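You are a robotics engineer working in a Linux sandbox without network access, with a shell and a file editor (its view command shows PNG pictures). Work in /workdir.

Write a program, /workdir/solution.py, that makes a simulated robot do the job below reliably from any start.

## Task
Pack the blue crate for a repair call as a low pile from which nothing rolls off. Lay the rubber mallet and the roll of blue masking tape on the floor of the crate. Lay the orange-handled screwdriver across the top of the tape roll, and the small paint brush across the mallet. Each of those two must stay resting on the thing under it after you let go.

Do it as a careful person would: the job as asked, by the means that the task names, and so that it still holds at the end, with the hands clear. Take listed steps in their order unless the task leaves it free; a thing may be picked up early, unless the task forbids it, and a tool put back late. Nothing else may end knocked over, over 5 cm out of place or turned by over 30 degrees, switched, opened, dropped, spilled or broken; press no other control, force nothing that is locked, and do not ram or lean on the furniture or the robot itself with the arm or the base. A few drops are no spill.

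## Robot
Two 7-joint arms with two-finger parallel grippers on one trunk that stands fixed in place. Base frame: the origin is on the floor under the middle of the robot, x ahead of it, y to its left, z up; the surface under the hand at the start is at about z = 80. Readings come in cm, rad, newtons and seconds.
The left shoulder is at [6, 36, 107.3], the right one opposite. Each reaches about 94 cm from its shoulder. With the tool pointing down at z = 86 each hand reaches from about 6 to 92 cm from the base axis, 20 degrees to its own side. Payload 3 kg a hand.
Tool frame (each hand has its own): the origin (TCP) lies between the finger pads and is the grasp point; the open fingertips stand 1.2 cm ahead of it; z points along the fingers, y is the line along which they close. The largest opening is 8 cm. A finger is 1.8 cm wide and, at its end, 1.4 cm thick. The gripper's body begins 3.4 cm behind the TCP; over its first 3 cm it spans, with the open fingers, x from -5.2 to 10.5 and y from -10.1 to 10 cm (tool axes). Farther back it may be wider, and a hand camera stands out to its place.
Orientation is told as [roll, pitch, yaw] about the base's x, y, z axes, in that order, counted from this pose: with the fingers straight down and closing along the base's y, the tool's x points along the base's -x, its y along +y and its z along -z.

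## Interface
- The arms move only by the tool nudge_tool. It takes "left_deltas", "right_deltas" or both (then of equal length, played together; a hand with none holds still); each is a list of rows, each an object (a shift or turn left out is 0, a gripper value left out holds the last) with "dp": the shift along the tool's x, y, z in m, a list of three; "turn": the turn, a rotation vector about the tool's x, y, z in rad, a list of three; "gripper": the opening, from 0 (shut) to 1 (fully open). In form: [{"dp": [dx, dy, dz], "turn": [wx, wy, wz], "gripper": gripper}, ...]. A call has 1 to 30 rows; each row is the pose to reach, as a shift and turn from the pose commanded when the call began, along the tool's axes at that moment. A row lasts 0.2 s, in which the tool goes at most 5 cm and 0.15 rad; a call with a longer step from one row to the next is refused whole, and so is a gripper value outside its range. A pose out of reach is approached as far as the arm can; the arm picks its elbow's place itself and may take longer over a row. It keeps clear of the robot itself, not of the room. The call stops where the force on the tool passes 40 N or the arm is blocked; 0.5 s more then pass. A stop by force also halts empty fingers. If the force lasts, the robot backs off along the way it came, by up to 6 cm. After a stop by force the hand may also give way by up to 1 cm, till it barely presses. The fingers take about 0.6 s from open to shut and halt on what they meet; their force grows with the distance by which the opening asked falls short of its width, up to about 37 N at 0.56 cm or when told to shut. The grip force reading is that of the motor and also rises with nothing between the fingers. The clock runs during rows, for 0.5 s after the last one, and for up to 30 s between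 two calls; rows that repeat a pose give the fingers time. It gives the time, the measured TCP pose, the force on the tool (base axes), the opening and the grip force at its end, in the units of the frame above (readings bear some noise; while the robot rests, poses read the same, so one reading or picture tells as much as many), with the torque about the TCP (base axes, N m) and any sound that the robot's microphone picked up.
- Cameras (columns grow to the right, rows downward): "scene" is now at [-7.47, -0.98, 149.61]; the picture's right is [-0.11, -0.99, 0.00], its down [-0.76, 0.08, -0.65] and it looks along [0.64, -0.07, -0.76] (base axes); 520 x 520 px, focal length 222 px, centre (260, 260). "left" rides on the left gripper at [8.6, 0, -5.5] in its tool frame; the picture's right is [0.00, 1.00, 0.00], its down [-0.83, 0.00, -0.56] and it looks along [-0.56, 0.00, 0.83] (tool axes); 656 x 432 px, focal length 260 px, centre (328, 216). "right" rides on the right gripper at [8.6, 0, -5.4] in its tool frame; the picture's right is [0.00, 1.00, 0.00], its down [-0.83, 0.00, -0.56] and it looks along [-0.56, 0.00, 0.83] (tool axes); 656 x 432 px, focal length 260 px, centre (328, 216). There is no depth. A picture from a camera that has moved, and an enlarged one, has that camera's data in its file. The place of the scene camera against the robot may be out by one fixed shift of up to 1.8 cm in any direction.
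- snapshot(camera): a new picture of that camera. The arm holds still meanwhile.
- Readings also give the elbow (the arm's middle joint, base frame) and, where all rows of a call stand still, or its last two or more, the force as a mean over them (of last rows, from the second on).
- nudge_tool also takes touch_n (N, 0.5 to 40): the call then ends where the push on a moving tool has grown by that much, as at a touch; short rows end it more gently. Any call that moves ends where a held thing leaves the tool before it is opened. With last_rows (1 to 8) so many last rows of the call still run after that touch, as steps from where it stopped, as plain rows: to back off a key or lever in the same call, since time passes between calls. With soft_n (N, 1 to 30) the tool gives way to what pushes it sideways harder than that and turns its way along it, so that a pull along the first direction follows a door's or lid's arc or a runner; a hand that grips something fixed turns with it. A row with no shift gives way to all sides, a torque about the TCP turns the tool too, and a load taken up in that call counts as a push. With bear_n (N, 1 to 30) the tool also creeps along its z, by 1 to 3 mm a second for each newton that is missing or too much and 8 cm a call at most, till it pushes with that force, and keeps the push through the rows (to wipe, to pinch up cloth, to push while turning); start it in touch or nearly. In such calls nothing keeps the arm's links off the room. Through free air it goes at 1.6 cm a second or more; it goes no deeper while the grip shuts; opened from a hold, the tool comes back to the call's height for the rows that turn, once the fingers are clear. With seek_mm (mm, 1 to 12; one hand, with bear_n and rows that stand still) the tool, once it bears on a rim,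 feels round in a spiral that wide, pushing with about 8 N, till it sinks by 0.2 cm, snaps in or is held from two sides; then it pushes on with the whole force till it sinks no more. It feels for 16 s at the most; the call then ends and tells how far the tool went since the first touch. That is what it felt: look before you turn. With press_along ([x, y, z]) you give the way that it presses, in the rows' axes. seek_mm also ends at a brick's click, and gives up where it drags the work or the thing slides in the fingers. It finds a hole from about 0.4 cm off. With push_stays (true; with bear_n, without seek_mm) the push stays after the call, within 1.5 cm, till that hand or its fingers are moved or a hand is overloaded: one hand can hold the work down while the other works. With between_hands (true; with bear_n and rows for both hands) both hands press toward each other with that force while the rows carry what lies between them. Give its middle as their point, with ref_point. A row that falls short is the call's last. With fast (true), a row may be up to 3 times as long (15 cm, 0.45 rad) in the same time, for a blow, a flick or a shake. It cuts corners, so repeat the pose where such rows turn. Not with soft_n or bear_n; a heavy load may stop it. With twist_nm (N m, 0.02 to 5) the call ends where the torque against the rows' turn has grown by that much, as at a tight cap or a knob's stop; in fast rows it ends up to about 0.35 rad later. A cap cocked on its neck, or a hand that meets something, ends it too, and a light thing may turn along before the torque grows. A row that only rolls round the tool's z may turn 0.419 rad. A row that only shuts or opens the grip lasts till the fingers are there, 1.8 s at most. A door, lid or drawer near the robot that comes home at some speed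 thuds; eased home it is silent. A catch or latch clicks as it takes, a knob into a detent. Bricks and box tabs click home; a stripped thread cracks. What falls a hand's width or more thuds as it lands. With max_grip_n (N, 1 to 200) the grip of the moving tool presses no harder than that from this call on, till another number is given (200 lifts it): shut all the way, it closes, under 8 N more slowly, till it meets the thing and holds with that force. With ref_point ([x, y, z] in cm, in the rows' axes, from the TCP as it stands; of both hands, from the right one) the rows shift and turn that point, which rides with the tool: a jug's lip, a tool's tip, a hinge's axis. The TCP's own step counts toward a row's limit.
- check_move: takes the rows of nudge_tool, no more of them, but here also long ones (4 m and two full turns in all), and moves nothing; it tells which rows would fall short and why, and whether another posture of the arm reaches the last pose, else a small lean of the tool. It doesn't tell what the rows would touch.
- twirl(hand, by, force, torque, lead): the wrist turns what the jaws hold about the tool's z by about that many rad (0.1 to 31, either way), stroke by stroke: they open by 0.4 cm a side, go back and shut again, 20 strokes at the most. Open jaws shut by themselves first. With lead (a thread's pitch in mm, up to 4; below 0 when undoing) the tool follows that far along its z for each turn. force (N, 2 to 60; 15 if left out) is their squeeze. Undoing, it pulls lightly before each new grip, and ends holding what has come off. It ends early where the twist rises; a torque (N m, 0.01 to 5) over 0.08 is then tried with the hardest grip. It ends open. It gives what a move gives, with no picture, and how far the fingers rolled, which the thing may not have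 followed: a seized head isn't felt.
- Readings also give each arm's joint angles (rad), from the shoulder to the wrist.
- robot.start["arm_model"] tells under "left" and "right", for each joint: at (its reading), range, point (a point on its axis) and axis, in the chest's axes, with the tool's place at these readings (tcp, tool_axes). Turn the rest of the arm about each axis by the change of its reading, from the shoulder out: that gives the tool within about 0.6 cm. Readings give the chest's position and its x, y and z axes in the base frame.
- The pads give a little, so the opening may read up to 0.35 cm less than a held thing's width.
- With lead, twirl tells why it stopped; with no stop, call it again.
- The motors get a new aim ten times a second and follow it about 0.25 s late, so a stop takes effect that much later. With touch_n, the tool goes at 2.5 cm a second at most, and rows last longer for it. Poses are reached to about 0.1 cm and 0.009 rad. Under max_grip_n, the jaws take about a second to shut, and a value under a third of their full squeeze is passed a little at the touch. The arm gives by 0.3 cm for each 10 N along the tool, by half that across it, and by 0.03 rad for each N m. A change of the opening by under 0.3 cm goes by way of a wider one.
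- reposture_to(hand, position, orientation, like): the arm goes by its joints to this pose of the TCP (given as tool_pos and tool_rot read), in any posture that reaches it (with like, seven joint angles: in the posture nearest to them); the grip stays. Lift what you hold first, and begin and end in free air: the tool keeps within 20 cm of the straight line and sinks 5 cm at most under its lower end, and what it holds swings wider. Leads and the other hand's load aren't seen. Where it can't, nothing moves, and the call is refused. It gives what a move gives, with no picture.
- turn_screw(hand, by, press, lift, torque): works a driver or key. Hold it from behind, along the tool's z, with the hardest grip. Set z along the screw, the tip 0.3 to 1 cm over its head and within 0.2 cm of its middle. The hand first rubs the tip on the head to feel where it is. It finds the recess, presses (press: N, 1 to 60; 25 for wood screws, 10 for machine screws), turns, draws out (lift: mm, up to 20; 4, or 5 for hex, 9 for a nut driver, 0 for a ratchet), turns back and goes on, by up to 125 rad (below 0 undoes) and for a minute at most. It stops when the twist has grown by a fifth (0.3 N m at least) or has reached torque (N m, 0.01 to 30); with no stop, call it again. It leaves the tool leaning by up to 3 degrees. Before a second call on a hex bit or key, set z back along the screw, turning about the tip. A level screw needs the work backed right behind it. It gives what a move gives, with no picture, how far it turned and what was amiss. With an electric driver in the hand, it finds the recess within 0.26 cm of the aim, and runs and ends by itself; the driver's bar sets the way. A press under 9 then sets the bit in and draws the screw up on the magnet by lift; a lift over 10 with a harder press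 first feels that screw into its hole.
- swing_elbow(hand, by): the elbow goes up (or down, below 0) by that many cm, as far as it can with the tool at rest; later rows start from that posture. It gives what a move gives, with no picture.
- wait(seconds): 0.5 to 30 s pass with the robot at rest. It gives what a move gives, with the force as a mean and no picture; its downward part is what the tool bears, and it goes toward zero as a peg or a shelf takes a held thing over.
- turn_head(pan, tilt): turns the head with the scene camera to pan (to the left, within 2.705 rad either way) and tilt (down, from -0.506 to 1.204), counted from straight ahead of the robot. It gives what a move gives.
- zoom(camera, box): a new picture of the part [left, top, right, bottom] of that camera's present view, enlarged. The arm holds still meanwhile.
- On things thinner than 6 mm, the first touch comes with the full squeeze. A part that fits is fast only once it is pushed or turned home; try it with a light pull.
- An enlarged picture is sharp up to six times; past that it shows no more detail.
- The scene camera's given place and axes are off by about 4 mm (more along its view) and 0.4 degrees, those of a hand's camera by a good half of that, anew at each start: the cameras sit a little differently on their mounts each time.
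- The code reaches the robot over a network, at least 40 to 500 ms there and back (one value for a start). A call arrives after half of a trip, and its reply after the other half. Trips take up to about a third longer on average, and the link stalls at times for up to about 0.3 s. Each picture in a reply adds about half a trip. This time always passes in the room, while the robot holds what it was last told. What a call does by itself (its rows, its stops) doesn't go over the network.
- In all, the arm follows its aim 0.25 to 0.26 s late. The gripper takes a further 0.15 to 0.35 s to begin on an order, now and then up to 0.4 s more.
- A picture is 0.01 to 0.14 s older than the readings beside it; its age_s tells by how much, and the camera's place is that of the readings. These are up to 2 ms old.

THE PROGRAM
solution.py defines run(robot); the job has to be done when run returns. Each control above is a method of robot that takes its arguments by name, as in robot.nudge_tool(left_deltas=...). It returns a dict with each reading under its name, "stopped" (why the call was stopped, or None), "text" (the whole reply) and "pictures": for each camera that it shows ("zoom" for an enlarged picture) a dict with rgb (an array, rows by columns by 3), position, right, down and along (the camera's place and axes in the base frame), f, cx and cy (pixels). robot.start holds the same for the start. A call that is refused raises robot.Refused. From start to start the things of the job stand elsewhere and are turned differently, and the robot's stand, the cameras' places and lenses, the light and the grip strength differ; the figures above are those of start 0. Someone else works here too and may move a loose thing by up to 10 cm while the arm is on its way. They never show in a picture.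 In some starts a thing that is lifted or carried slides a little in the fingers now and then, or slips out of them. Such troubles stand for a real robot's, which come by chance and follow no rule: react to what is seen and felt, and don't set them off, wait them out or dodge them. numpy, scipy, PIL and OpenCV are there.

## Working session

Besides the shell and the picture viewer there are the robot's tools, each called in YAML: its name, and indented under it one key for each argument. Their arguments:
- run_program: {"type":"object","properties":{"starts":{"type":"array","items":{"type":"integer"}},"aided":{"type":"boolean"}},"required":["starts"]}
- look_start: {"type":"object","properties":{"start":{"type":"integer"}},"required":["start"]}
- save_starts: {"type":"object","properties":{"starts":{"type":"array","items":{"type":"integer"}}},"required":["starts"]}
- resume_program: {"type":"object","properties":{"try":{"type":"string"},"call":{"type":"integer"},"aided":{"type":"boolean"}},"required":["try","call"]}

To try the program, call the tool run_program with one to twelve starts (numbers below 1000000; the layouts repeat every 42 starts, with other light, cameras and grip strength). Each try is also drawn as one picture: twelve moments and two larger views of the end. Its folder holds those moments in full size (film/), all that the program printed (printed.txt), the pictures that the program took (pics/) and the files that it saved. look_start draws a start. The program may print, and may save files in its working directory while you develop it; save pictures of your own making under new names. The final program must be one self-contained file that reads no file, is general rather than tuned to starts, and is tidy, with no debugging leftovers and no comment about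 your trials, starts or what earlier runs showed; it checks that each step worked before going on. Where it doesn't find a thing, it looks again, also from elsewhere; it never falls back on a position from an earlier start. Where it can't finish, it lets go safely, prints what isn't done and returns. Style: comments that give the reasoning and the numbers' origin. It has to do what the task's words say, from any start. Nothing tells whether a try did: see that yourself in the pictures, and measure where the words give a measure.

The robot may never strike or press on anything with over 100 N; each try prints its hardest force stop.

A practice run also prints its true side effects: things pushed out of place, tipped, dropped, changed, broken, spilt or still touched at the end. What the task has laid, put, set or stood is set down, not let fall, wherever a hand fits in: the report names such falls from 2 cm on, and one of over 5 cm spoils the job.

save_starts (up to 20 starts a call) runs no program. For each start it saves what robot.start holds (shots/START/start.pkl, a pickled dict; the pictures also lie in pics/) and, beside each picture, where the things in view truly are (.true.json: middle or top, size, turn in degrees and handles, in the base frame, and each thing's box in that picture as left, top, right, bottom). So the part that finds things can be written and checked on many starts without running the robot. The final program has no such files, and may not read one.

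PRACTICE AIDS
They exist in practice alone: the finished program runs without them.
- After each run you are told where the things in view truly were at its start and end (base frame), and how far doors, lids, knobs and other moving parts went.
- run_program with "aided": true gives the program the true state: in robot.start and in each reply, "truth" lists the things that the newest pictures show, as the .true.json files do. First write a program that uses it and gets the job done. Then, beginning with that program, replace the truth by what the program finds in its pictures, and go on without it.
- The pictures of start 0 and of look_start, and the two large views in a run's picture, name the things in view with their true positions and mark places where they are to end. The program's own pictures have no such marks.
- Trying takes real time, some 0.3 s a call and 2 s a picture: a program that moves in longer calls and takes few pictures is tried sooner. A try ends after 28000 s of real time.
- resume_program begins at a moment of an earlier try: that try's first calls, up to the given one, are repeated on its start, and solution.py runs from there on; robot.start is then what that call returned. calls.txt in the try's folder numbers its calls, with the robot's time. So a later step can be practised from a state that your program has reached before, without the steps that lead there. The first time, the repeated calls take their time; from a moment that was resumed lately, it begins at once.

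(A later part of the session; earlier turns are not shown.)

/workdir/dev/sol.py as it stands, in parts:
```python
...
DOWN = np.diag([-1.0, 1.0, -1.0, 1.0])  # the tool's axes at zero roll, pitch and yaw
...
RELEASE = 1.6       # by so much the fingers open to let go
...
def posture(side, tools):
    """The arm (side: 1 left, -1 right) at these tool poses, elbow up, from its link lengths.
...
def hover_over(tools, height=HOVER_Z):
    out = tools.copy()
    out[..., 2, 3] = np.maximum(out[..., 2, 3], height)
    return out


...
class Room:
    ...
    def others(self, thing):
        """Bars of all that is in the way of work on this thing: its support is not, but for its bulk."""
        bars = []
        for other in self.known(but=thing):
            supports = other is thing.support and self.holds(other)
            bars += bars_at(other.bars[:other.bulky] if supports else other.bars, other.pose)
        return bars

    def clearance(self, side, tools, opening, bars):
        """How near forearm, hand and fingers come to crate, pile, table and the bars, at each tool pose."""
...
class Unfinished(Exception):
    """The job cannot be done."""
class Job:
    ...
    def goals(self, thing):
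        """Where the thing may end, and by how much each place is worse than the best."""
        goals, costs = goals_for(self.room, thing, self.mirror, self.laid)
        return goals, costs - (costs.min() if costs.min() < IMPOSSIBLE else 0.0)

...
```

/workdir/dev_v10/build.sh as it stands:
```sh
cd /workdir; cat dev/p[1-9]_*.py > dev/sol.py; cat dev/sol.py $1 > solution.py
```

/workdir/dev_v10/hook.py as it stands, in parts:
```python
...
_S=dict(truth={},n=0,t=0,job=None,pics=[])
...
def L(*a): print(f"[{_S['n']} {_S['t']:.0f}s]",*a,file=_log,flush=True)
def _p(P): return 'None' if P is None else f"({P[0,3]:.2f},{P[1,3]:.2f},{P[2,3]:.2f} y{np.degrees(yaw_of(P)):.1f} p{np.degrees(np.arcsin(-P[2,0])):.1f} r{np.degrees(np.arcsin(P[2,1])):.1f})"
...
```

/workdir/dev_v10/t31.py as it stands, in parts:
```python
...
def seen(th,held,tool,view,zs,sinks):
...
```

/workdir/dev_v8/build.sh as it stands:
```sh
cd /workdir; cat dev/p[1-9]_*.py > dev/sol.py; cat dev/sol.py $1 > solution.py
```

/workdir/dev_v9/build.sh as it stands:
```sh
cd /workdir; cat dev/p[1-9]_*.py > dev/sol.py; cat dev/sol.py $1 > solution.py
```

run_program:
  starts: [32,33,34,35,36,37,38,39,40,41]

```text
start 32: the program ran to its end; ended at 439 s after 207 calls; force stops 0; side effects: none; picture: runs/046_start32/film.png
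truly, at the start (base frame, cm): rubber mallet middle [81.3, 20.0, 82.9], turned -180.0 degrees; blue crate top [73.4, -5.9, 80.6], turned 168.0 degrees; masking tape middle [81.3, 32.0, 81.2], turned 90.0 degrees; cross screwdriver middle [77.9, -43.6, 81.5], turned 3.0 degrees; paint brush middle [76.0, -34.5, 80.6], turned 7.0 degrees; blue crate middle [73.4, -5.9, 87.5], turned 168.0 degrees; wound stator middle [104.3, -15.4, 100.9], turned 88.0 degrees; wound stator middle [104.3, -19.8, 97.2], turned 89.0 degrees; wound stator middle [104.3, -11.0, 104.6], turned 89.0 degrees
truly, at the end (base frame, cm): rubber mallet middle [74.3, -1.0, 83.5], turned -33.0 degrees; blue crate top [73.4, -5.9, 80.6], turned 168.0 degrees; masking tape middle [65.3, -6.3, 81.8], turned 12.0 degrees; cross screwdriver middle [67.7, -8.5, 83.7], turned -41.0 degrees; paint brush middle [77.0, -3.5, 84.2], turned 60.0 degrees
Trying again: the tape slipped out of the fingers.
Trying again: the tape lies elsewhere now.
Trying again: the tape slipped out of the fingers.
Trying again: the screwdriver slipped out of the fingers.
Packed: mallet and tape on the floor of the crate, screwdriver on the tape, brush on the mallet.

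start 33: the program ran to its end; ended at 385 s after 161 calls; force stops 0; side effects: none; picture: runs/046_start33/film.png
truly, at the start (base frame, cm): rubber mallet middle [84.6, 25.0, 82.9], turned -180.0 degrees; blue crate top [73.7, -6.1, 80.6], turned -41.0 degrees; masking tape middle [74.5, 38.2, 81.2], turned -82.0 degrees; cross screwdriver middle [94.4, -43.5, 81.5], turned 62.0 degrees; paint brush middle [76.2, -44.7, 80.6], turned 29.0 degrees; blue crate middle [73.7, -6.1, 87.5], turned -41.0 degrees
truly, at the end (base frame, cm): rubber mallet middle [75.9, -2.9, 83.5], turned 160.0 degrees; blue crate top [73.7, -6.1, 80.6], turned -41.0 degrees; masking tape middle [77.9, -13.1, 81.8], turned -78.0 degrees; cross screwdriver middle [78.5, -16.1, 84.1], turned -82.0 degrees; paint brush middle [72.9, -2.0, 84.3], turned 70.0 degrees
Trying again: the tape lies elsewhere now.
Packed: mallet and tape on the floor of the crate, screwdriver on the tape, brush on the mallet.

start 34: the program ran to its end; ended at 321 s after 158 calls; force stops 0; side effects: none; picture: runs/046_start34/film.png
truly, at the start (base frame, cm): rubber mallet middle [80.0, 20.0, 82.9], turned -180.0 degrees; blue crate top [61.2, -18.7, 80.6], turned 82.0 degrees; masking tape middle [80.0, 32.0, 81.2], turned 90.0 degrees; cross screwdriver middle [88.8, -40.9, 81.5], turned -130.0 degrees; paint brush middle [66.1, -52.0, 80.6], turned -155.0 degrees; blue crate middle [61.2, -18.7, 87.5], turned 82.0 degrees
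truly, at the end (base frame, cm): rubber mallet middle [65.6, -19.2, 83.5], turned 103.0 degrees; blue crate top [61.2, -18.7, 80.6], turned 82.0 degrees; masking tape middle [58.2, -26.4, 81.8], turned 82.0 degrees; cross screwdriver middle [56.8, -23.6, 84.1], turned 112.0 degrees; paint brush middle [65.2, -15.8, 84.4], turned -167.0 degrees
Packed: mallet and tape on the floor of the crate, screwdriver on the tape, brush on the mallet.

start 35: the program ran to its end; ended at 429 s after 183 calls; force stops 0; side effects: none; picture: runs/046_start35/film.png
truly, at the start (base frame, cm): rubber mallet middle [71.0, 15.4, 82.9], turned -180.0 degrees; blue crate top [67.0, -12.7, 80.6], turned 94.0 degrees; masking tape middle [67.6, 32.6, 81.2], turned -114.0 degrees; cross screwdriver middle [84.7, -48.0, 81.5], turned -143.0 degrees; paint brush middle [59.8, -45.3, 80.6], turned -25.0 degrees; blue crate middle [67.0, -12.7, 87.5], turned 94.0 degrees; wound stator middle [104.4, 11.0, 100.9], turned 88.0 degrees; wound stator middle [104.5, 6.6, 104.6], turned 91.0 degrees; wound stator middle [104.3, 15.4, 97.2], turned -180.0 degrees; wound stator middle [104.5, 2.2, 108.3], turned 179.0 degrees; wound stator middle [104.4, 19.8, 93.5], turned 180.0 degrees; wound stator middle [104.3, 6.6, 97.2], turned 91.0 degrees; wound stator middle [104.4, 2.2, 100.9], turned 89.0 degrees; wound stator middle [104.5, 11.0, 93.5], turned 88.0 degrees; wound stator middle [104.5, -2.2, 112.0], turned -179.0 degrees
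truly, at the end (base frame, cm): rubber mallet middle [70.7, -12.4, 83.5], turned -107.0 degrees; blue crate top [67.0, -12.7, 80.6], turned 94.0 degrees; masking tape middle [64.1, -4.9, 81.8], turned -107.0 degrees; cross screwdriver middle [62.1, -7.4, 84.1], turned -126.0 degrees; paint brush middle [69.6, -15.3, 84.3], turned -17.0 degrees
Trying again: the mallet slipped out of the fingers.
Trying again: the brush slipped out of the fingers.
Packed: mallet and tape on the floor of the crate, screwdriver on the tape, brush on the mallet.

start 36: the program ran to its end; ended at 404 s after 174 calls; force stops 0; side effects: none; picture: runs/046_start36/film.png
truly, at the start (base frame, cm): rubber mallet middle [71.0, 25.0, 82.9], turned -180.0 degrees; blue crate top [65.0, -6.9, 80.6], turned 86.0 degrees; masking tape middle [71.0, 37.0, 81.2], turned 90.0 degrees; cross screwdriver middle [92.4, -41.3, 81.5], turned -104.0 degrees; paint brush middle [80.4, -43.4, 80.6], turned 57.0 degrees; blue crate middle [65.0, -6.9, 87.5], turned 86.0 degrees
truly, at the end (base frame, cm): rubber mallet middle [69.3, -8.1, 83.5], turned -115.0 degrees; blue crate top [65.0, -6.9, 80.6], turned 86.0 degrees; masking tape middle [63.4, 1.0, 81.8], turned 94.0 degrees; cross screwdriver middle [61.5, -1.7, 84.1], turned -128.0 degrees; paint brush middle [68.0, -10.1, 84.3], turned -23.0 degrees
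Packed: mallet and tape on the floor of the crate, screwdriver on the tape, brush on the mallet.

start 37: the program ran to its end; ended at 480 s after 237 calls; force stops 0; side effects: none; picture: runs/046_start37/film.png
truly, at the start (base frame, cm): rubber mallet middle [76.3, 13.8, 82.9], turned -15.0 degrees; blue crate top [83.4, -18.3, 80.6], turned -90.0 degrees; masking tape middle [71.9, 32.0, 81.2], turned -161.0 degrees; cross screwdriver middle [86.7, -47.3, 81.5], turned -26.0 degrees; paint brush middle [65.6, -43.5, 80.6], turned 13.0 degrees; blue crate middle [83.4, -18.3, 87.5], turned -90.0 degrees
truly, at the end (base frame, cm): rubber mallet middle [87.5, -17.9, 83.5], turned 112.0 degrees; masking tape middle [80.8, -26.2, 81.8], turned 61.0 degrees; cross screwdriver middle [83.3, -28.5, 84.0], turned -46.0 degrees; paint brush middle [86.0, -15.3, 84.3], turned 21.0 degrees
Trying again: the mallet is not where it was.
Trying again: the brush slipped out of the fingers.
Packed: mallet and tape on the floor of the crate, screwdriver on the tape, brush on the mallet.

start 38: the program ran to its end; ended at 2397 s after 1505 calls; force stops 0; side effects: none; picture: runs/046_start38/film.png
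truly, at the start (base frame, cm): rubber mallet middle [79.9, 25.0, 82.9], turned -180.0 degrees; blue crate top [74.5, -4.5, 80.6], turned 20.0 degrees; masking tape middle [89.0, 38.4, 81.2], turned 8.0 degrees; cross screwdriver middle [89.2, -37.6, 81.5], turned 28.0 degrees; paint brush middle [59.9, -35.7, 80.6], turned 43.0 degrees; blue crate middle [74.5, -4.5, 87.5], turned 20.0 degrees
truly, at the end (base frame, cm): rubber mallet middle [75.3, 24.6, 82.9], turned -169.0 degrees; blue crate top [74.5, -4.5, 80.6], turned 20.0 degrees; masking tape middle [89.0, 38.4, 81.2], turned 8.0 degrees; cross screwdriver middle [89.2, -37.6, 81.5], turned 28.0 degrees; paint brush middle [59.9, -35.7, 80.6], turned 43.0 degrees
ere as it is held.
Trying again: the mallet cannot be put there as it is held.
Trying again: the mallet cannot be put there as it is held.
Trying again: the mallet cannot be put there as it is held.
Trying again: the mallet cannot be put there as it is held.
Trying again: the mallet cannot be put there as it is held.
Trying again: the mallet cannot be put there as it is held.
Trying again: the mallet cannot be put there as it is held.
Trying again: the mallet cannot be put there as it is held.
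Trying again: the mallet cannot be put there as it is held.
Trying again: the mallet cannot be put there as it is held.
Trying again: the mallet cannot be put there as it is held.
Trying again: the mallet cannot be put there as it is held.
Trying again: the mallet cannot be put there as it is held.
Trying again: the mallet cannot be put there as it is held.
Trying again: the mallet cannot be put there as it is held.
Trying again: the mallet cannot be put there as it is held.
Trying again: the mallet cannot be put there as it is held.
Trying again: the mallet cannot be put there as it is held.
Trying again: the mallet cannot be put there as it is held.
Trying again: the mallet cannot be put there as it is held.
Trying again: the mallet cannot be put there as it is held.
Trying again: the mallet cannot be put there as it is held.
Trying again: the mallet cannot be put there as it is held.
Trying again: the mallet cannot be put there as it is held.
Trying again: the mallet cannot be put there as it is held.
Trying again: the mallet cannot be put there as it is held.
Trying again: the mallet cannot be put there as it is held.
Trying again: the mallet cannot be put there as it is held.
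Trying again: the mallet cannot be put there as it is held.
Trying again: the mallet cannot be put there as it is held.
Trying again: the mallet cannot be put there as it is held.
Trying again: the mallet cannot be put there as it is held.
Trying again: the mallet cannot be put there as it is held.
Trying again: the mallet cannot be put there as it is held.
Trying again: the mallet cannot be put there as it is held.
Trying again: the mallet cannot be put there as it is held.
Trying again: the mallet cannot be put there as it is held.
Trying again: the mallet cannot be put there as it is held.
Trying again: the mallet cannot be put there as it is held.
Trying again: the mallet cannot be put there as it is held.
Not finished: too many setbacks. Not in place: mallet, tape, screwdriver, brush.

start 39: the program ran to its end; ended at 308 s after 162 calls; force stops 0; side effects: none; picture: runs/046_start39/film.png
truly, at the start (base frame, cm): rubber mallet middle [73.4, 15.2, 82.9], turned 174.0 degrees; blue crate top [80.1, -15.9, 80.6], turned 99.0 degrees; masking tape middle [76.6, 32.0, 81.2], turned 90.0 degrees; cross screwdriver middle [71.3, -52.5, 81.5], turned -171.0 degrees; paint brush middle [64.6, -46.0, 80.6], turned -180.0 degrees; blue crate middle [80.1, -15.9, 87.5], turned 99.0 degrees; wound stator middle [104.3, 15.4, 97.2], turned -180.0 degrees; wound stator middle [104.4, 11.0, 100.9], turned 88.0 degrees; wound stator middle [104.5, 6.6, 104.6], turned 91.0 degrees; wound stator middle [104.4, 19.8, 93.5], turned 180.0 degrees; wound stator middle [104.3, 6.6, 97.2], turned 91.0 degrees; wound stator middle [104.5, 11.0, 93.5], turned 88.0 degrees; wound stator middle [104.3, 15.4, 89.8], turned 90.0 degrees; wound stator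 middle [104.4, 2.2, 100.9], turned 89.0 degrees; wound stator middle [104.5, 2.2, 108.3], turned 179.0 degrees; wound stator middle [104.4, 24.2, 89.8], turned 90.0 degrees
truly, at the end (base frame, cm): rubber mallet middle [84.2, -14.7, 83.5], turned 120.0 degrees; blue crate top [80.1, -15.9, 80.6], turned 99.0 degrees; masking tape middle [79.0, -24.0, 81.8], turned 10.0 degrees; cross screwdriver middle [77.1, -21.6, 84.1], turned 128.0 degrees; paint brush middle [82.6, -12.0, 84.3], turned -151.0 degrees
Packed: mallet and tape on the floor of the crate, screwdriver on the tape, brush on the mallet.

start 40: the program ran to its end; ended at 617 s after 275 calls; force stops 0; side effects: none; picture: runs/046_start40/film.png
truly, at the start (base frame, cm): rubber mallet middle [62.4, 16.8, 82.9], turned 0.0 degrees; blue crate top [65.3, -15.8, 80.6], turned 88.0 degrees; masking tape middle [58.1, 32.1, 81.2], turned -144.0 degrees; cross screwdriver middle [84.8, -32.0, 81.5], turned -86.0 degrees; paint brush middle [63.3, -44.7, 80.6], turned 133.0 degrees; blue crate middle [65.3, -15.8, 87.5], turned 88.0 degrees
truly, at the end (base frame, cm): rubber mallet middle [60.6, -14.8, 83.5], turned -70.0 degrees; blue crate top [64.9, -14.8, 80.6], turned 89.0 degrees; masking tape middle [67.3, -6.8, 81.8], turned -144.0 degrees; cross screwdriver middle [69.1, -9.1, 84.1], turned -50.0 degrees; paint brush middle [62.2, -18.2, 84.4], turned -160.0 degrees
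Trying again: the screwdriver is not where it was left.
Packed: mallet and tape on the floor of the crate, screwdriver on the tape, brush on the mallet.

start 41: the program ran to its end; ended at 353 s after 174 calls; force stops 0; side effects: none; picture: runs/046_start41/film.png
truly, at the start (base frame, cm): rubber mallet middle [81.1, 20.0, 82.9], turned -180.0 degrees; blue crate top [74.9, -12.5, 80.6], turned -175.0 degrees; masking tape middle [81.1, 32.0, 81.2], turned 90.0 degrees; cross screwdriver middle [92.1, -45.0, 81.5], turned -180.0 degrees; paint brush middle [64.4, -41.1, 80.6], turned -139.0 degrees; blue crate middle [74.9, -12.5, 87.5], turned -175.0 degrees
truly, at the end (base frame, cm): rubber mallet middle [74.5, -8.1, 83.5], turned -15.0 degrees; blue crate top [74.9, -12.5, 80.6], turned -175.0 degrees; masking tape middle [67.1, -15.7, 81.8], turned 82.0 degrees; cross screwdriver middle [64.7, -12.9, 84.0], turned 138.0 degrees; paint brush middle [78.0, -8.1, 84.1], turned -106.0 degrees
Packed: mallet and tape on the floor of the crate, screwdriver on the tape, brush on the mallet.
```

```bash
cd /workdir; cp solution.py dev/solution_clean_046.py; cp -r dev dev_v11 2>/dev/null
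sort runs/046_start38/printed.txt | uniq -c; head -5 runs/046_start38/printed.txt; sed -n 1,90p runs/046_start38/calls.txt | tr '\n' ';'; ls runs/046_start38/pics | grep png | head -50 | tr '\n' ' '
```

```text
      1 Not finished: too many setbacks. Not in place: mallet, tape, screwdriver, brush.
     58 Trying again: the mallet cannot be put there as it is held.
      1 Trying again: the mallet is not where it was.
Trying again: the mallet cannot be put there as it is held.
Trying again: the mallet is not where it was.
Trying again: the mallet cannot be put there as it is held.
Trying again: the mallet cannot be put there as it is held.
Trying again: the mallet cannot be put there as it is held.
1 0.8 s nudge_tool;2 1.9 s nudge_tool;3 2.0 s snapshot;4 2.9 s nudge_tool;5 6.8 s nudge_tool;6 6.9 s snapshot;7 9.5 s nudge_tool;8 13.1 s nudge_tool;9 13.2 s snapshot;10 31.3 s nudge_tool;11 31.4 s snapshot;12 34.5 s nudge_tool;13 34.7 s snapshot;14 37.9 s nudge_tool;15 38.0 s snapshot;16 41.3 s nudge_tool;17 45.3 s nudge_tool;18 45.4 s snapshot;19 49.3 s nudge_tool;20 49.5 s snapshot;21 52.7 s nudge_tool;22 52.8 s snapshot;23 61.2 s nudge_tool;24 63.4 s nudge_tool;25 64.7 s nudge_tool;26 64.8 s snapshot;27 65.8 s nudge_tool;28 71.4 s nudge_tool;29 71.5 s snapshot;30 73.5 s nudge_tool;31 76.2 s nudge_tool;32 77.4 s nudge_tool;33 79.6 s nudge_tool;34 79.8 s snapshot;35 82.0 s nudge_tool;36 82.1 s snapshot;37 83.1 s nudge_tool;38 83.2 s snapshot;39 84.2 s nudge_tool;40 85.4 s nudge_tool;41 85.6 s snapshot;42 88.0 s nudge_tool;43 90.2 s nudge_tool;44 91.5 s nudge_tool;45 93.5 s nudge_tool;46 96.1 s nudge_tool;47 97.9 s nudge_tool;48 98.0 s snapshot;49 100.5 s nudge_tool;50 101.7 s nudge_tool;51 101.9 s snapshot;52 102.8 s nudge_tool;53 108.3 s nudge_tool;54 108.4 s snapshot;55 111.9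 s nudge_tool;56 113.8 s nudge_tool;57 119.6 s nudge_tool;58 119.8 s snapshot;59 125.1 s nudge_tool;60 125.9 s nudge_tool;61 129.8 s nudge_tool;62 129.9 s snapshot;63 137.0 s nudge_tool;64 139.0 s nudge_tool;65 142.6 s nudge_tool;66 142.7 s snapshot;67 153.5 s nudge_tool;68 154.3 s nudge_tool;69 154.4 s snapshot;70 155.4 s nudge_tool;71 160.8 s nudge_tool;72 160.9 s snapshot;73 162.3 s nudge_tool;74 164.9 s nudge_tool;75 167.4 s nudge_tool;76 171.9 s nudge_tool;77 174.7 s nudge_tool;78 176.7 s nudge_tool;79 179.7 s nudge_tool;80 181.0 s nudge_tool;81 181.1 s snapshot;82 186.3 s nudge_tool;83 187.9 s nudge_tool;84 188.1 s snapshot;85 189.0 s nudge_tool;86 194.4 s nudge_tool;87 194.6 s snapshot;88 196.2 s nudge_tool;89 199.1 s nudge_tool;90 201.2 s nudge_tool;000_left.png 000_right.png 000_scene.png 003_left.png 007_right.png 011_right.png 014_right.png 016_right.png 019_right.png 023_left.png 025_left.png 028_left.png 033_left.png 037_left.png 043_left.png 045_left.png 048_left.png 051_left.png 060_left.png 064_left.png 068_left.png 073_left.png 078_right.png 083_left.png 087_left.png 090_left.png 1001_left.png 1003_left.png 1005_left.png 1008_left.png 1015_left.png 1018_left.png 1021_left.png 1026_left.png 1028_left.png 102_left.png 1030_left.png 1034_left.png 1041_left.png 1044_left.png 1047_left.png 1052_left.png 1054_left.png 1056_left.png 1059_left.png 105_left.png 1066_left.png 1069_left.png 1072_left.png 1077_left.png 
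```

View /workdir/runs/046_start38/film.png

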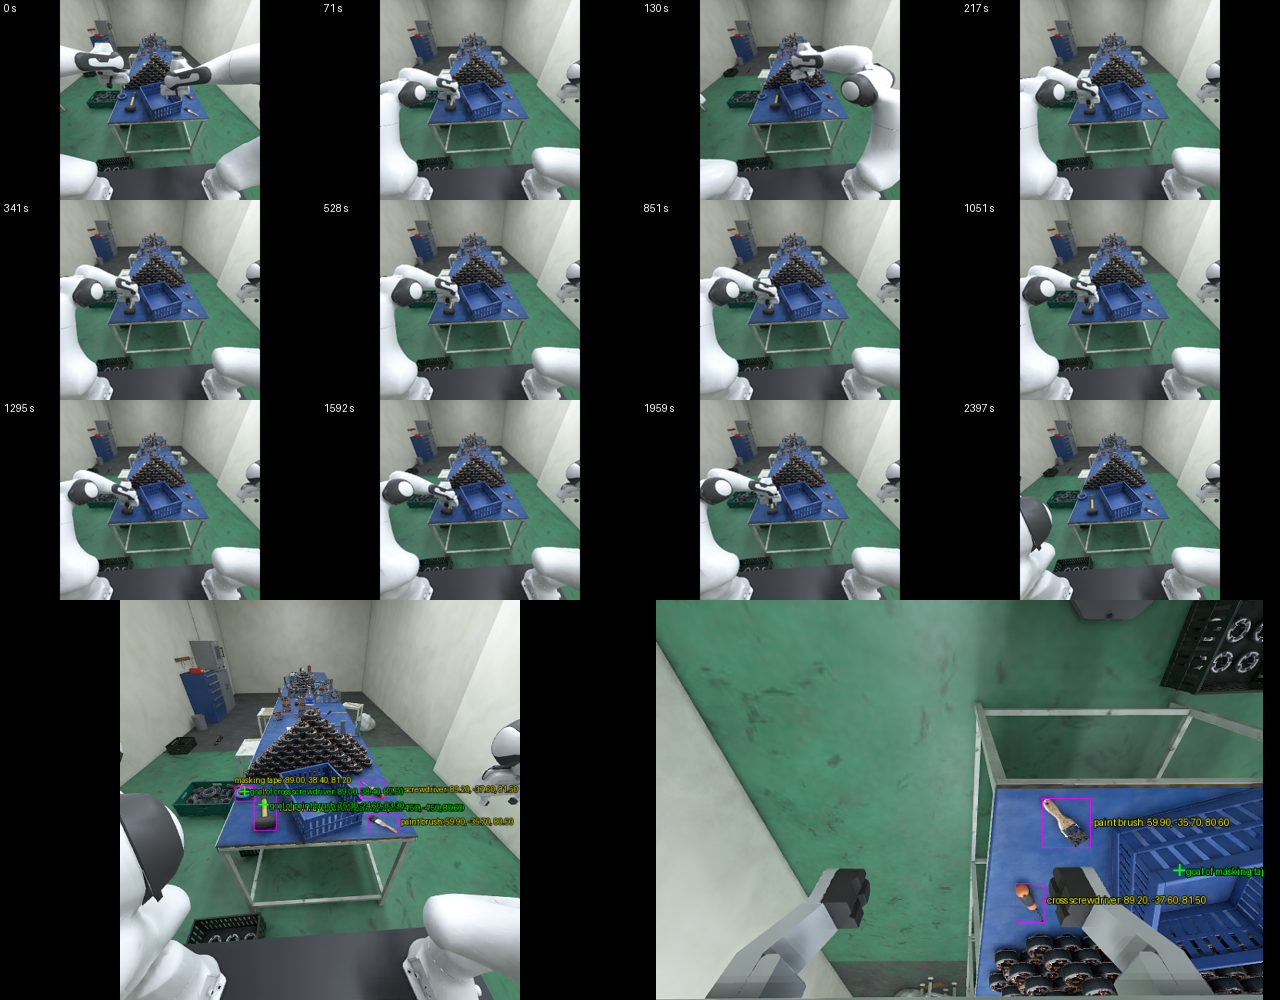

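```bash
cd /workdir/dev; cat hook.py > hook_aim.py; cat >> hook_aim.py <<'EOF'

_aim=Job.aim
def aim(self,arm,goals,costs,loyalty):
    try: return _aim(self,arm,goals,costs,loyalty)
    except Setback:
        t=goals[:1]@arm.held; r=self.room
        span,bend,twist=posture(arm.side,np.array([t,hover_over(t)]))[:3]
        L('AIMFAIL mirror',self.mirror,_p(t[0]@DOWN),'span',span.ravel().round(2),'bend',bend.ravel().round(3),'twist',twist.ravel().round(2),'free',r.clearance(arm.side,t,np.array([arm.width+RELEASE]),r.others(arm.thing)).round(2),'goalcost',costs[:1])
        _pickle.dump(dict(held=arm.held,width=arm.width,crate=r.crate,poses=[x.pose for x in r.things],table=(r.near,r.right,r.left,r.pile_front,r.pile_end),mirror=self.mirror),open(f'aim{_S["n"]}.pkl','wb'))
        _S['k']=_S.get('k',0)+1
        if _S['k']>=2: raise Unfinished('dev stop')
        raise
Job.aim=aim
EOF
bash build.sh dev/hook_aim.py
```

```text
(no output)
```

resume_program:
  try: "046_start38"
  call: 1

```text
start 38: the program ran to its end; ended at 391 s after 190 calls; force stops 0; side effects: none; picture: runs/047_start38/film.png
truly, at the start (base frame, cm): rubber mallet middle [79.9, 25.0, 82.9], turned -180.0 degrees; blue crate top [74.5, -4.5, 80.6], turned 20.0 degrees; masking tape middle [89.0, 38.4, 81.2], turned 8.0 degrees; cross screwdriver middle [89.2, -37.6, 81.5], turned 28.0 degrees; paint brush middle [59.9, -35.7, 80.6], turned 43.0 degrees; blue crate middle [74.5, -4.5, 87.5], turned 20.0 degrees
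truly, at the end (base frame, cm): rubber mallet middle [73.1, -0.8, 83.5], turned 0.0 degrees; blue crate top [74.5, -4.5, 80.6], turned 20.0 degrees; masking tape middle [67.6, -9.8, 81.8], turned -54.0 degrees; cross screwdriver middle [70.5, -11.0, 84.1], turned -21.0 degrees; paint brush middle [76.5, -1.1, 84.3], turned 91.0 degrees
Trying again: the mallet cannot be put there as it is held.
Trying again: the mallet is not where it was.
Packed: mallet and tape on the floor of the crate, screwdriver on the tape, brush on the mallet.
```

```bash
cd /workdir/dev; bash build.sh; cmp ../solution.py solution_clean_046.py; cat ../runs/047_start38/log.txt | cut -c1-220; ls ../runs/047_start38; sed -n 1,60p t3.py
```

```text
[9 14s]  see mallet True q0.73/1.00 n8 (79.91,24.72,82.04 y179.2 p-0.8 r0.3) 
[9 14s]  see tape True q0.93/1.00 n9 (89.14,38.12,81.28 y82.9 p-0.6 r-0.8) 
[9 14s]  see screwdriver True q0.66/1.00 n9 (89.26,-37.45,81.32 y28.5 p2.6 r-0.1) 
[9 14s]  see brush True q0.81/1.00 n9 (59.74,-36.08,80.60 y43.2 p0.9 r0.0) 
[11 29s]  see brush True q0.83/1.00 n1 (59.71,-35.89,80.61 y43.2 p0.4 r-0.0) 
[13 32s]  see brush True q0.77/1.00 n1 (59.75,-36.05,80.60 y43.0 p0.8 r-0.1) 
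[15 35s]  see brush True q0.79/1.00 n1 (59.87,-35.94,80.60 y43.4 p0.8 r0.0) 
[15 35s] CALIB right [-0.03  0.1 ]
[18 43s]  see mallet True q0.80/1.00 n1 (79.53,24.83,82.09 y-178.6 p0.2 r0.2) 
[20 46s]  see mallet True q0.84/1.00 n1 (80.06,24.87,82.06 y180.0 p-0.7 r-0.1) 
[22 49s]  see mallet True q0.82/1.00 n1 (79.93,24.95,82.05 y178.3 p0.4 r-0.1) 
[22 49s] CALIB left [0.15 0.15]
[22 49s] ADVANCE [[0.489, -0.452], [-0.099, -0.44]]
[22 49s] PICK mallet left c3.8 o5.0 tilt10 (72.28,25.19,82.30 y178.3 p-9.9 r-0.1) at [7.5 0.  0.3] stop None
[26 61s]  see mallet True q0.90/0.62 n1 (79.69,24.87,82.10 y179.9 p-1.1 r-0.4) 
[29 68s]  see mallet True q0.71/0.49 n1 (79.78,24.81,82.10 y179.6 p-3.3 r0.2) 
[32 74s]  gripped 2.29 (-7.41,0.23,1.03 y-0.1 p10.7 r0.4)
[34 76s]  held mallet (-7.35,0.16,1.15 y0.0 p7.3 r0.4) open2.29 
[34 76s] AIMFAIL mirror (-1, -1) (80.62,-1.03,82.94 y-0.7 p-10.7 r-0.4) span [71.34 71.98] bend [0.99  1.331] twist [0.5  0.48] free [1.87] goalcost [0.]
[34 76s] SETBACK the mallet cannot be put there as it is held
[36 78s]  held mallet (-7.36,0.18,1.06 y0.0 p7.1 r0.4) open2.29 
[36 78s]  carry z 92 92 turn0 (72.07,24.72,92.14 y179.7 p-10.5 r-0.4)
[38 80s]  held mallet (-7.36,0.16,1.06 y0.1 p7.0 r0.4) open2.29 
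[41 83s]  held mallet (-7.37,0.16,1.02 y0.0 p7.0 r0.4) open2.29 
[43 88s]    stop  [72.07, 24.62, 82.36] [-0.2, -0.4, -4.4]
[43 88s]  down (79.50,24.50,82.10 y179.7 p-3.4 r0.0) dz-0.07
[48 96s]  see mallet True q0.90/0.62 n1 (79.42,24.47,82.10 y179.9 p-1.0 r-0.3) 
[48 96s] ADVANCE [[0.045, 0.152], [-0.099, -0.44]]
[48 96s] PICK mallet left c3.8 o5.0 tilt11 (71.93,24.48,82.53 y179.9 p-11.4 r-0.3) at [7.5 0.  0.3] stop None
[51 100s]  see mallet True q0.90/0.61 n1 (79.43,24.47,82.09 y179.9 p-1.1 r-0.3) 
[54 106s]  see mallet False q0.03/0.47 n1 (82.24,24.04,83.83 y-174.2 p0.3 r-84.1) 
[54 106s] SETBACK the mallet is not where it was
[58 117s]  crate (74.29,-4.57,80.60 y20.3 p-0.0 r0.0) 
[58 117s] FIND mallet
[62 127s]  crate (74.29,-4.57,80.60 y20.3 p-0.0 r0.0) 
[66 142s]  see mallet True q0.83/0.95 n19 (84.14,20.59,81.96 y179.8 p-0.9 r-0.2) 
[66 142s] ADVANCE [[0.545, -0.12], [-0.112, -0.421]]
[66 142s] PICK mallet left c9.6 o8.0 tilt14 (71.03,17.43,82.66 y-90.8 p-13.5 r2.5) at [13.1  3.2  0.5] stop (75.50,24.50,81.96 y179.8 p-0.9 r-0.2)
[69 153s]  see mallet True q0.84/0.82 n1 (83.76,20.67,82.12 y-180.0 p-3.0 r-0.2) 
[72 160s]  see mallet True q0.88/0.55 n1 (83.79,20.68,82.11 y-179.9 p-2.9 r-0.3) 
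[75 166s]  gripped 5.54 (-3.34,13.02,-0.42 y-89.2 p-3.0 r-13.5)
[75 166s] DRAG (75.50,24.50,81.96 y179.8 p-0.9 r-0.2)
[81 177s]  see mallet True q0.84/0.82 n1 (75.63,24.60,82.08 y-179.7 p-2.6 r-0.3) 
[81 177s] ADVANCE [[0.223, -0.017], [-0.112, -0.421]]
[81 177s] PICK mallet left c3.9 o5.0 tilt13 (68.15,24.56,82.71 y-179.7 p-12.9 r-0.3) at [7.5 0.  0.3] stop None
[84 185s]  see mallet True q0.90/0.60 n1 (75.20,24.46,82.12 y-179.6 p-1.0 r-0.4) 
[87 191s]  see mallet True q0.72/0.50 n1 (75.30,24.44,82.10 y-179.7 p-3.3 r0.0) 
[90 198s]  gripped 2.28 (-7.48,-0.00,1.07 y-0.0 p10.3 r0.3)
[92 200s]  held mallet (-7.46,0.19,1.12 y-0.5 p9.7 r0.3) open2.28 
[92 200s]  carry z 87 87 95 95 95 100 100 100 100 100 100 100 100 100 100 100 100 100 100 100 100 100 100 100 100 100 100 100 turn179 (80.80,-0.93,100.36 y-0.4 p-13.1 r-0.4)
[94 207s]  held mallet (-7.46,0.09,1.13 y-0.2 p9.7 r0.3) open2.28 
[97 215s]  held mallet (-7.48,0.07,1.02 y-0.2 p9.5 r0.3) open2.28 
[99 219s]    stop  [80.83, -0.91, 83.34] [0.5, 0.2, -3.6]
[99 219s]  down (73.28,-0.68,82.70 y-0.9 p-3.4 r0.0) dz-0.05
[106 228s]  crate (74.32,-4.51,80.60 y20.3 p-0.0 r0.0) 
[106 228s]  see mallet True q0.79/0.80 n1 (73.40,-0.79,82.70 y-0.5 p-1.3 r-0.4) 
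[106 228s] ADVANCE [[0.775, -0.375], [-0.112, -0.421]]
[106 228s] PICK tape left c1.7 o4.4 tilt7 (84.80,36.30,81.61 y-67.2 p-6.8 r1.0) at [0.  4.7 0.4] stop None
[109 234s]  see tape True q0.99/1.00 n1 (89.07,38.46,81.27 y83.7 p0.3 r-0.1) 
[112 241s]  see tape True q0.99/0.94 n1 (89.12,38.46,81.24 y85.4 p0.2 r-0.0) 
[115 246s]  gripped 1.58 (-0.09,4.70,-0.19 y-180.0 p-6.9 r-0.4)
[117 248s]  held tape (-0.13,4.70,-0.29 y-180.0 p-7.2 r-0.2) open1.58 
[117 248s]  carry z 86 86 86 86 99 99 99 99 99 99 99 99 99 99 turn63 (64.01,-6.68,99.08 y-129.8 p-7.2 r-0.2)
[119 253s]  held tape (-0.18,4.71,-0.27 y-179.9 p-7.4 r-0.1) open1.58 
[122 260s]  held tape (-0.20,4.71,-0.24 y-179.9 p-7.4 r-0.1) open1.58 
[124 264s]    stop  [63.97, -6.84, 82.17] [0.0, 0.8, -0.4]
[124 264s]  down (67.68,-9.62,81.85 y50.3 p-0.0 r0.0) dz0.05
[131 276s]  crate (74.37,-4.49,80.60 y20.0 p-0.0 r0.0) 
[131 276s]  see tape True q0.98/1.00 n1 (67.68,-9.83,81.80 y46.6 p0.4 r-0.4) 
[131 276s] ADVANCE [[0.827, -0.258], [-0.112, -0.421]]
[132 281s] STRAIGHTEN left [0.281, -0.801, -0.717, 2.424, -0.496, 1.396, -0.175]
[133 283s]   -> [-0.497, -0.576, -0.117, 2.452, -0.061, 1.26, -0.576]
[133 283s] PICK screwdriver right c3.6 o5.2 tilt13 (88.14,-38.06,81.68 y28.6 p-13.4 r-0.1) at [-1.3  0.   0.3] stop None
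[136 291s]  see screwdriver True q0.88/0.77 n1 (89.17,-37.66,81.30 y27.8 p1.7 r-0.0) 
[139 298s]  see screwdriver True q0.82/0.95 n1 (89.23,-37.56,81.22 y27.8 p2.6 r-0.0) 
[142 304s]  gripped 2.66 (1.27,0.04,-0.51 y-0.3 p15.9 r-0.1)
[144 306s]  held screwdriver (1.14,0.07,-0.81 y-0.3 p17.0 r-0.1) open2.66 
[144 306s]  carry z 87 87 87 95 99 100 100 100 100 100 turn50 (69.23,-10.54,99.74 y-22.2 p-13.0 r-0.0)
[146 310s]  held screwdriver (1.08,0.05,-0.87 y-0.4 p17.7 r-0.0) open2.66 
[146 310s]  below tape (67.68,-9.83,81.80 y46.6 p0.4 r-0.4) 
[149 316s]  held screwdriver (1.12,0.08,-0.84 y-0.3 p17.4 r0.1) open2.66 
[149 316s]  below tape (67.68,-9.83,81.80 y46.6 p0.4 r-0.4) 
[151 321s]    stop  [69.24, -10.56, 84.44] [-0.5, 0.7, -0.4]
[151 321s]  down (70.45,-10.97,84.04 y-22.5 p4.0 r0.0) dz-0.16
[158 332s]  crate (74.29,-4.57,80.60 y20.3 p-0.0 r0.0) 
[158 332s]  see screwdriver True q0.68/0.92 n1 (70.50,-11.07,83.78 y-22.1 p6.2 r0.2) 
[158 332s] ADVANCE [[-0.497, -0.117], [0.717, -0.382]]
[158 332s] PICK brush right c1.0 o6.1 tilt6 (61.60,-34.20,81.54 y43.4 p-6.1 r0.0) at [2.5 0.  1. ] stop None
[161 337s]  see brush True q0.88/0.90 n1 (59.82,-35.81,80.60 y43.2 p0.5 r-0.0) 
[164 344s]  see brush True q0.91/0.90 n1 (59.78,-35.77,80.59 y43.1 p0.9 r-0.0) 
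[167 350s]  gripped 3.49 (-2.64,-0.25,-0.56 y-0.2 p7.2 r-0.1)
[169 352s]  held brush (-2.52,-0.02,-0.75 y0.7 p7.8 r-0.0) open3.49 
[169 352s]  carry z 94 99 99 99 99 99 99 99 99 99 99 99 turn45 (76.37,1.11,99.31 y88.9 p-7.4 r-1.2)
[171 356s]  held brush (-2.54,0.01,-0.75 y1.3 p7.8 r0.1) open3.49 
[171 356s]  below mallet (73.29,-0.78,82.69 y0.6 p-1.1 r-0.4) 
[174 363s]  held brush (-2.61,-0.01,-0.71 y1.1 p7.9 r-0.1) open3.48 
[174 363s]  below mallet (73.39,-0.83,82.69 y1.1 p-1.6 r-0.4) 
[176 368s]    stop  [76.38, 1.26, 85.25] [0.6, 0.2, -0.5]
[176 368s]  down (76.37,-1.25,84.13 y91.1 p0.4 r-1.1) dz0.08
[177 368s]  below mallet (73.45,-0.87,82.69 y1.4 p-1.9 r-0.4) 
[177 368s]  crossing [0.47 3.  ] true  (76.46,-1.27,84.17 y91.4 p0.1 r-1.2)
[184 378s]  crate (74.34,-4.56,80.60 y20.5 p-0.0 r0.0) 
[184 378s]  see brush True q0.82/0.68 n1 (76.48,-1.39,84.27 y91.3 p9.1 r-0.8) 
[184 378s] INSPECT
[188 384s]  crate (74.39,-4.54,80.60 y20.5 p-0.0 r0.0) 
[188 384s]  see mallet True q0.78/0.91 n1 (73.40,-0.82,82.61 y1.0 p-0.9 r-0.2) 
[188 384s]  see tape True q0.99/0.73 n1 (67.66,-9.77,81.81 y49.0 p0.6 r-0.1) 
[188 384s]  see screwdriver True q0.74/1.00 n1 (70.58,-11.01,83.78 y-21.5 p8.5 r0.7) 
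[188 384s]  see brush True q0.74/0.74 n1 (76.52,-1.43,84.29 y90.9 p9.8 r-1.6) 
[189 389s] STRAIGHTEN right [0.291, -0.829, -0.717, 2.419, -0.511, 1.433, -0.166]
[190 391s]   -> [-0.497, -0.593, -0.122, 2.45, -0.072, 1.283, -0.579]
[190 391s] END real 404 layings {'mallet': 1, 'tape': 1, 'screwdriver': 1, 'brush': 1}
aim34.pkl
calls.txt
film
film.png
log.txt
pics
pics.pkl
printed.txt
solution.py
from data import *
from sol import *
import time,sys
TB={0:(47,-55.5,38,100,-42),2:(47,-45.5,47.5,100,-31.5),6:(52,-55.5,38,105,-42),11:(47,-50.5,43,100,-36.5),14:(52,-50.5,43,105,-36.5)}
for k,j in((10,6),(12,6),(17,14),(18,14)):TB[k]=TB[j]
def room_of(k):
    T=truth(k); r=Room(); r.near,r.right,r.left,r.pile_front,r.pile_end=TB.get(k,TB[0])
    r.crate=pose(*T['crate']['centre'][:2],FLOOR_Z,np.radians(T['crate']['yaw']))
    for t in r.things: t.pose=t.lying(*T[t.name]['centre'][:2],np.radians(T[t.name]['yaw']))
    return r
def job_of(r):
    j=Job.__new__(Job); j.room=r; j.laid=set(); j.handled=set(); j.layings=dict.fromkeys(r.things,0); j.mirror=None; j.home=r.crate; j.sake=None; return j
def simulate(r,j=None,most=16):
    j=j or job_of(r)
    if j.mirror is None: j.mirror=best_mirror(r)
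    line=str(j.mirror); log=[]; last=None
    for it in range(most):
        if j.done(): return True,line,log
        try: t,p=j.next_move()
        except Setback as e: return False,line+f' NONE {e}',log
        if t is not last: line+=' | '+(t.name[:3] if t else 'crate')
        last=t; log.append((t,t and t.pose,p)); S='LR'[p.side<0]
        if not isinstance(p,Haul): j.laid.discard(t)
        if isinstance(p,Haul):
            j.sake=t; r.move_crate(shifted(r.crate,p.shift)); line+=f' haul{S}({p.cost:.0f},{p.shift[0]:.0f},{p.shift[1]:.0f})'
        elif isinstance(p,Stroke):
            d=(p.end[:3,3]-p.start[:3,3])*[1,1,0]; line+=f" stroke{S}({p.cost:.0f},{np.degrees(tilt_of(p.start)):.0f}d,z{p.start[2,3]:.1f},{d[0]:.0f},{d[1]:.0f})"; t.pose=p.result
        elif p.stop is not None:
            line+=f" {'lift' if p.firm else 'drag'}{S}({p.cost:.0f},{np.degrees(tilt_of(p.tool)):.0f}d{'*' if p.opening==8 else ''}->{p.stop[0,3]:.0f},{p.stop[1,3]:.0f},{np.degrees(yaw_of(p.stop)):.0f})"; t.pose=t.lying(*p.stop[:2,3],yaw_of(p.stop),r.surface(p.stop))
        else:
            line+=f" {S}({p.cost:.0f},{np.degrees(tilt_of(p.tool)):.0f}d{'*' if p.opening==8 else ''})"
            g=r.places(p.side,t,*j.goals(t),(inverse(p.gripped)@p.tool)[None],p.width)
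            if g[0][0]>=IMPOSSIBLE: line+='!'
            t.pose=g[2][0]; j.laid.add(t); j.layings[t]+=1
    return False,line+' STUCK',log
def one(k):
    t0=time.time(); ok,line,_=simulate(room_of(k)); return f'{k} {line} {time.time()-t0:.1f}'
if __name__=='__main__':
    from multiprocessing import Pool
    for l in Pool(4).imap(one,[int(a) for a in sys.argv[1:]] or range(20)): print(l,flush=True)
```

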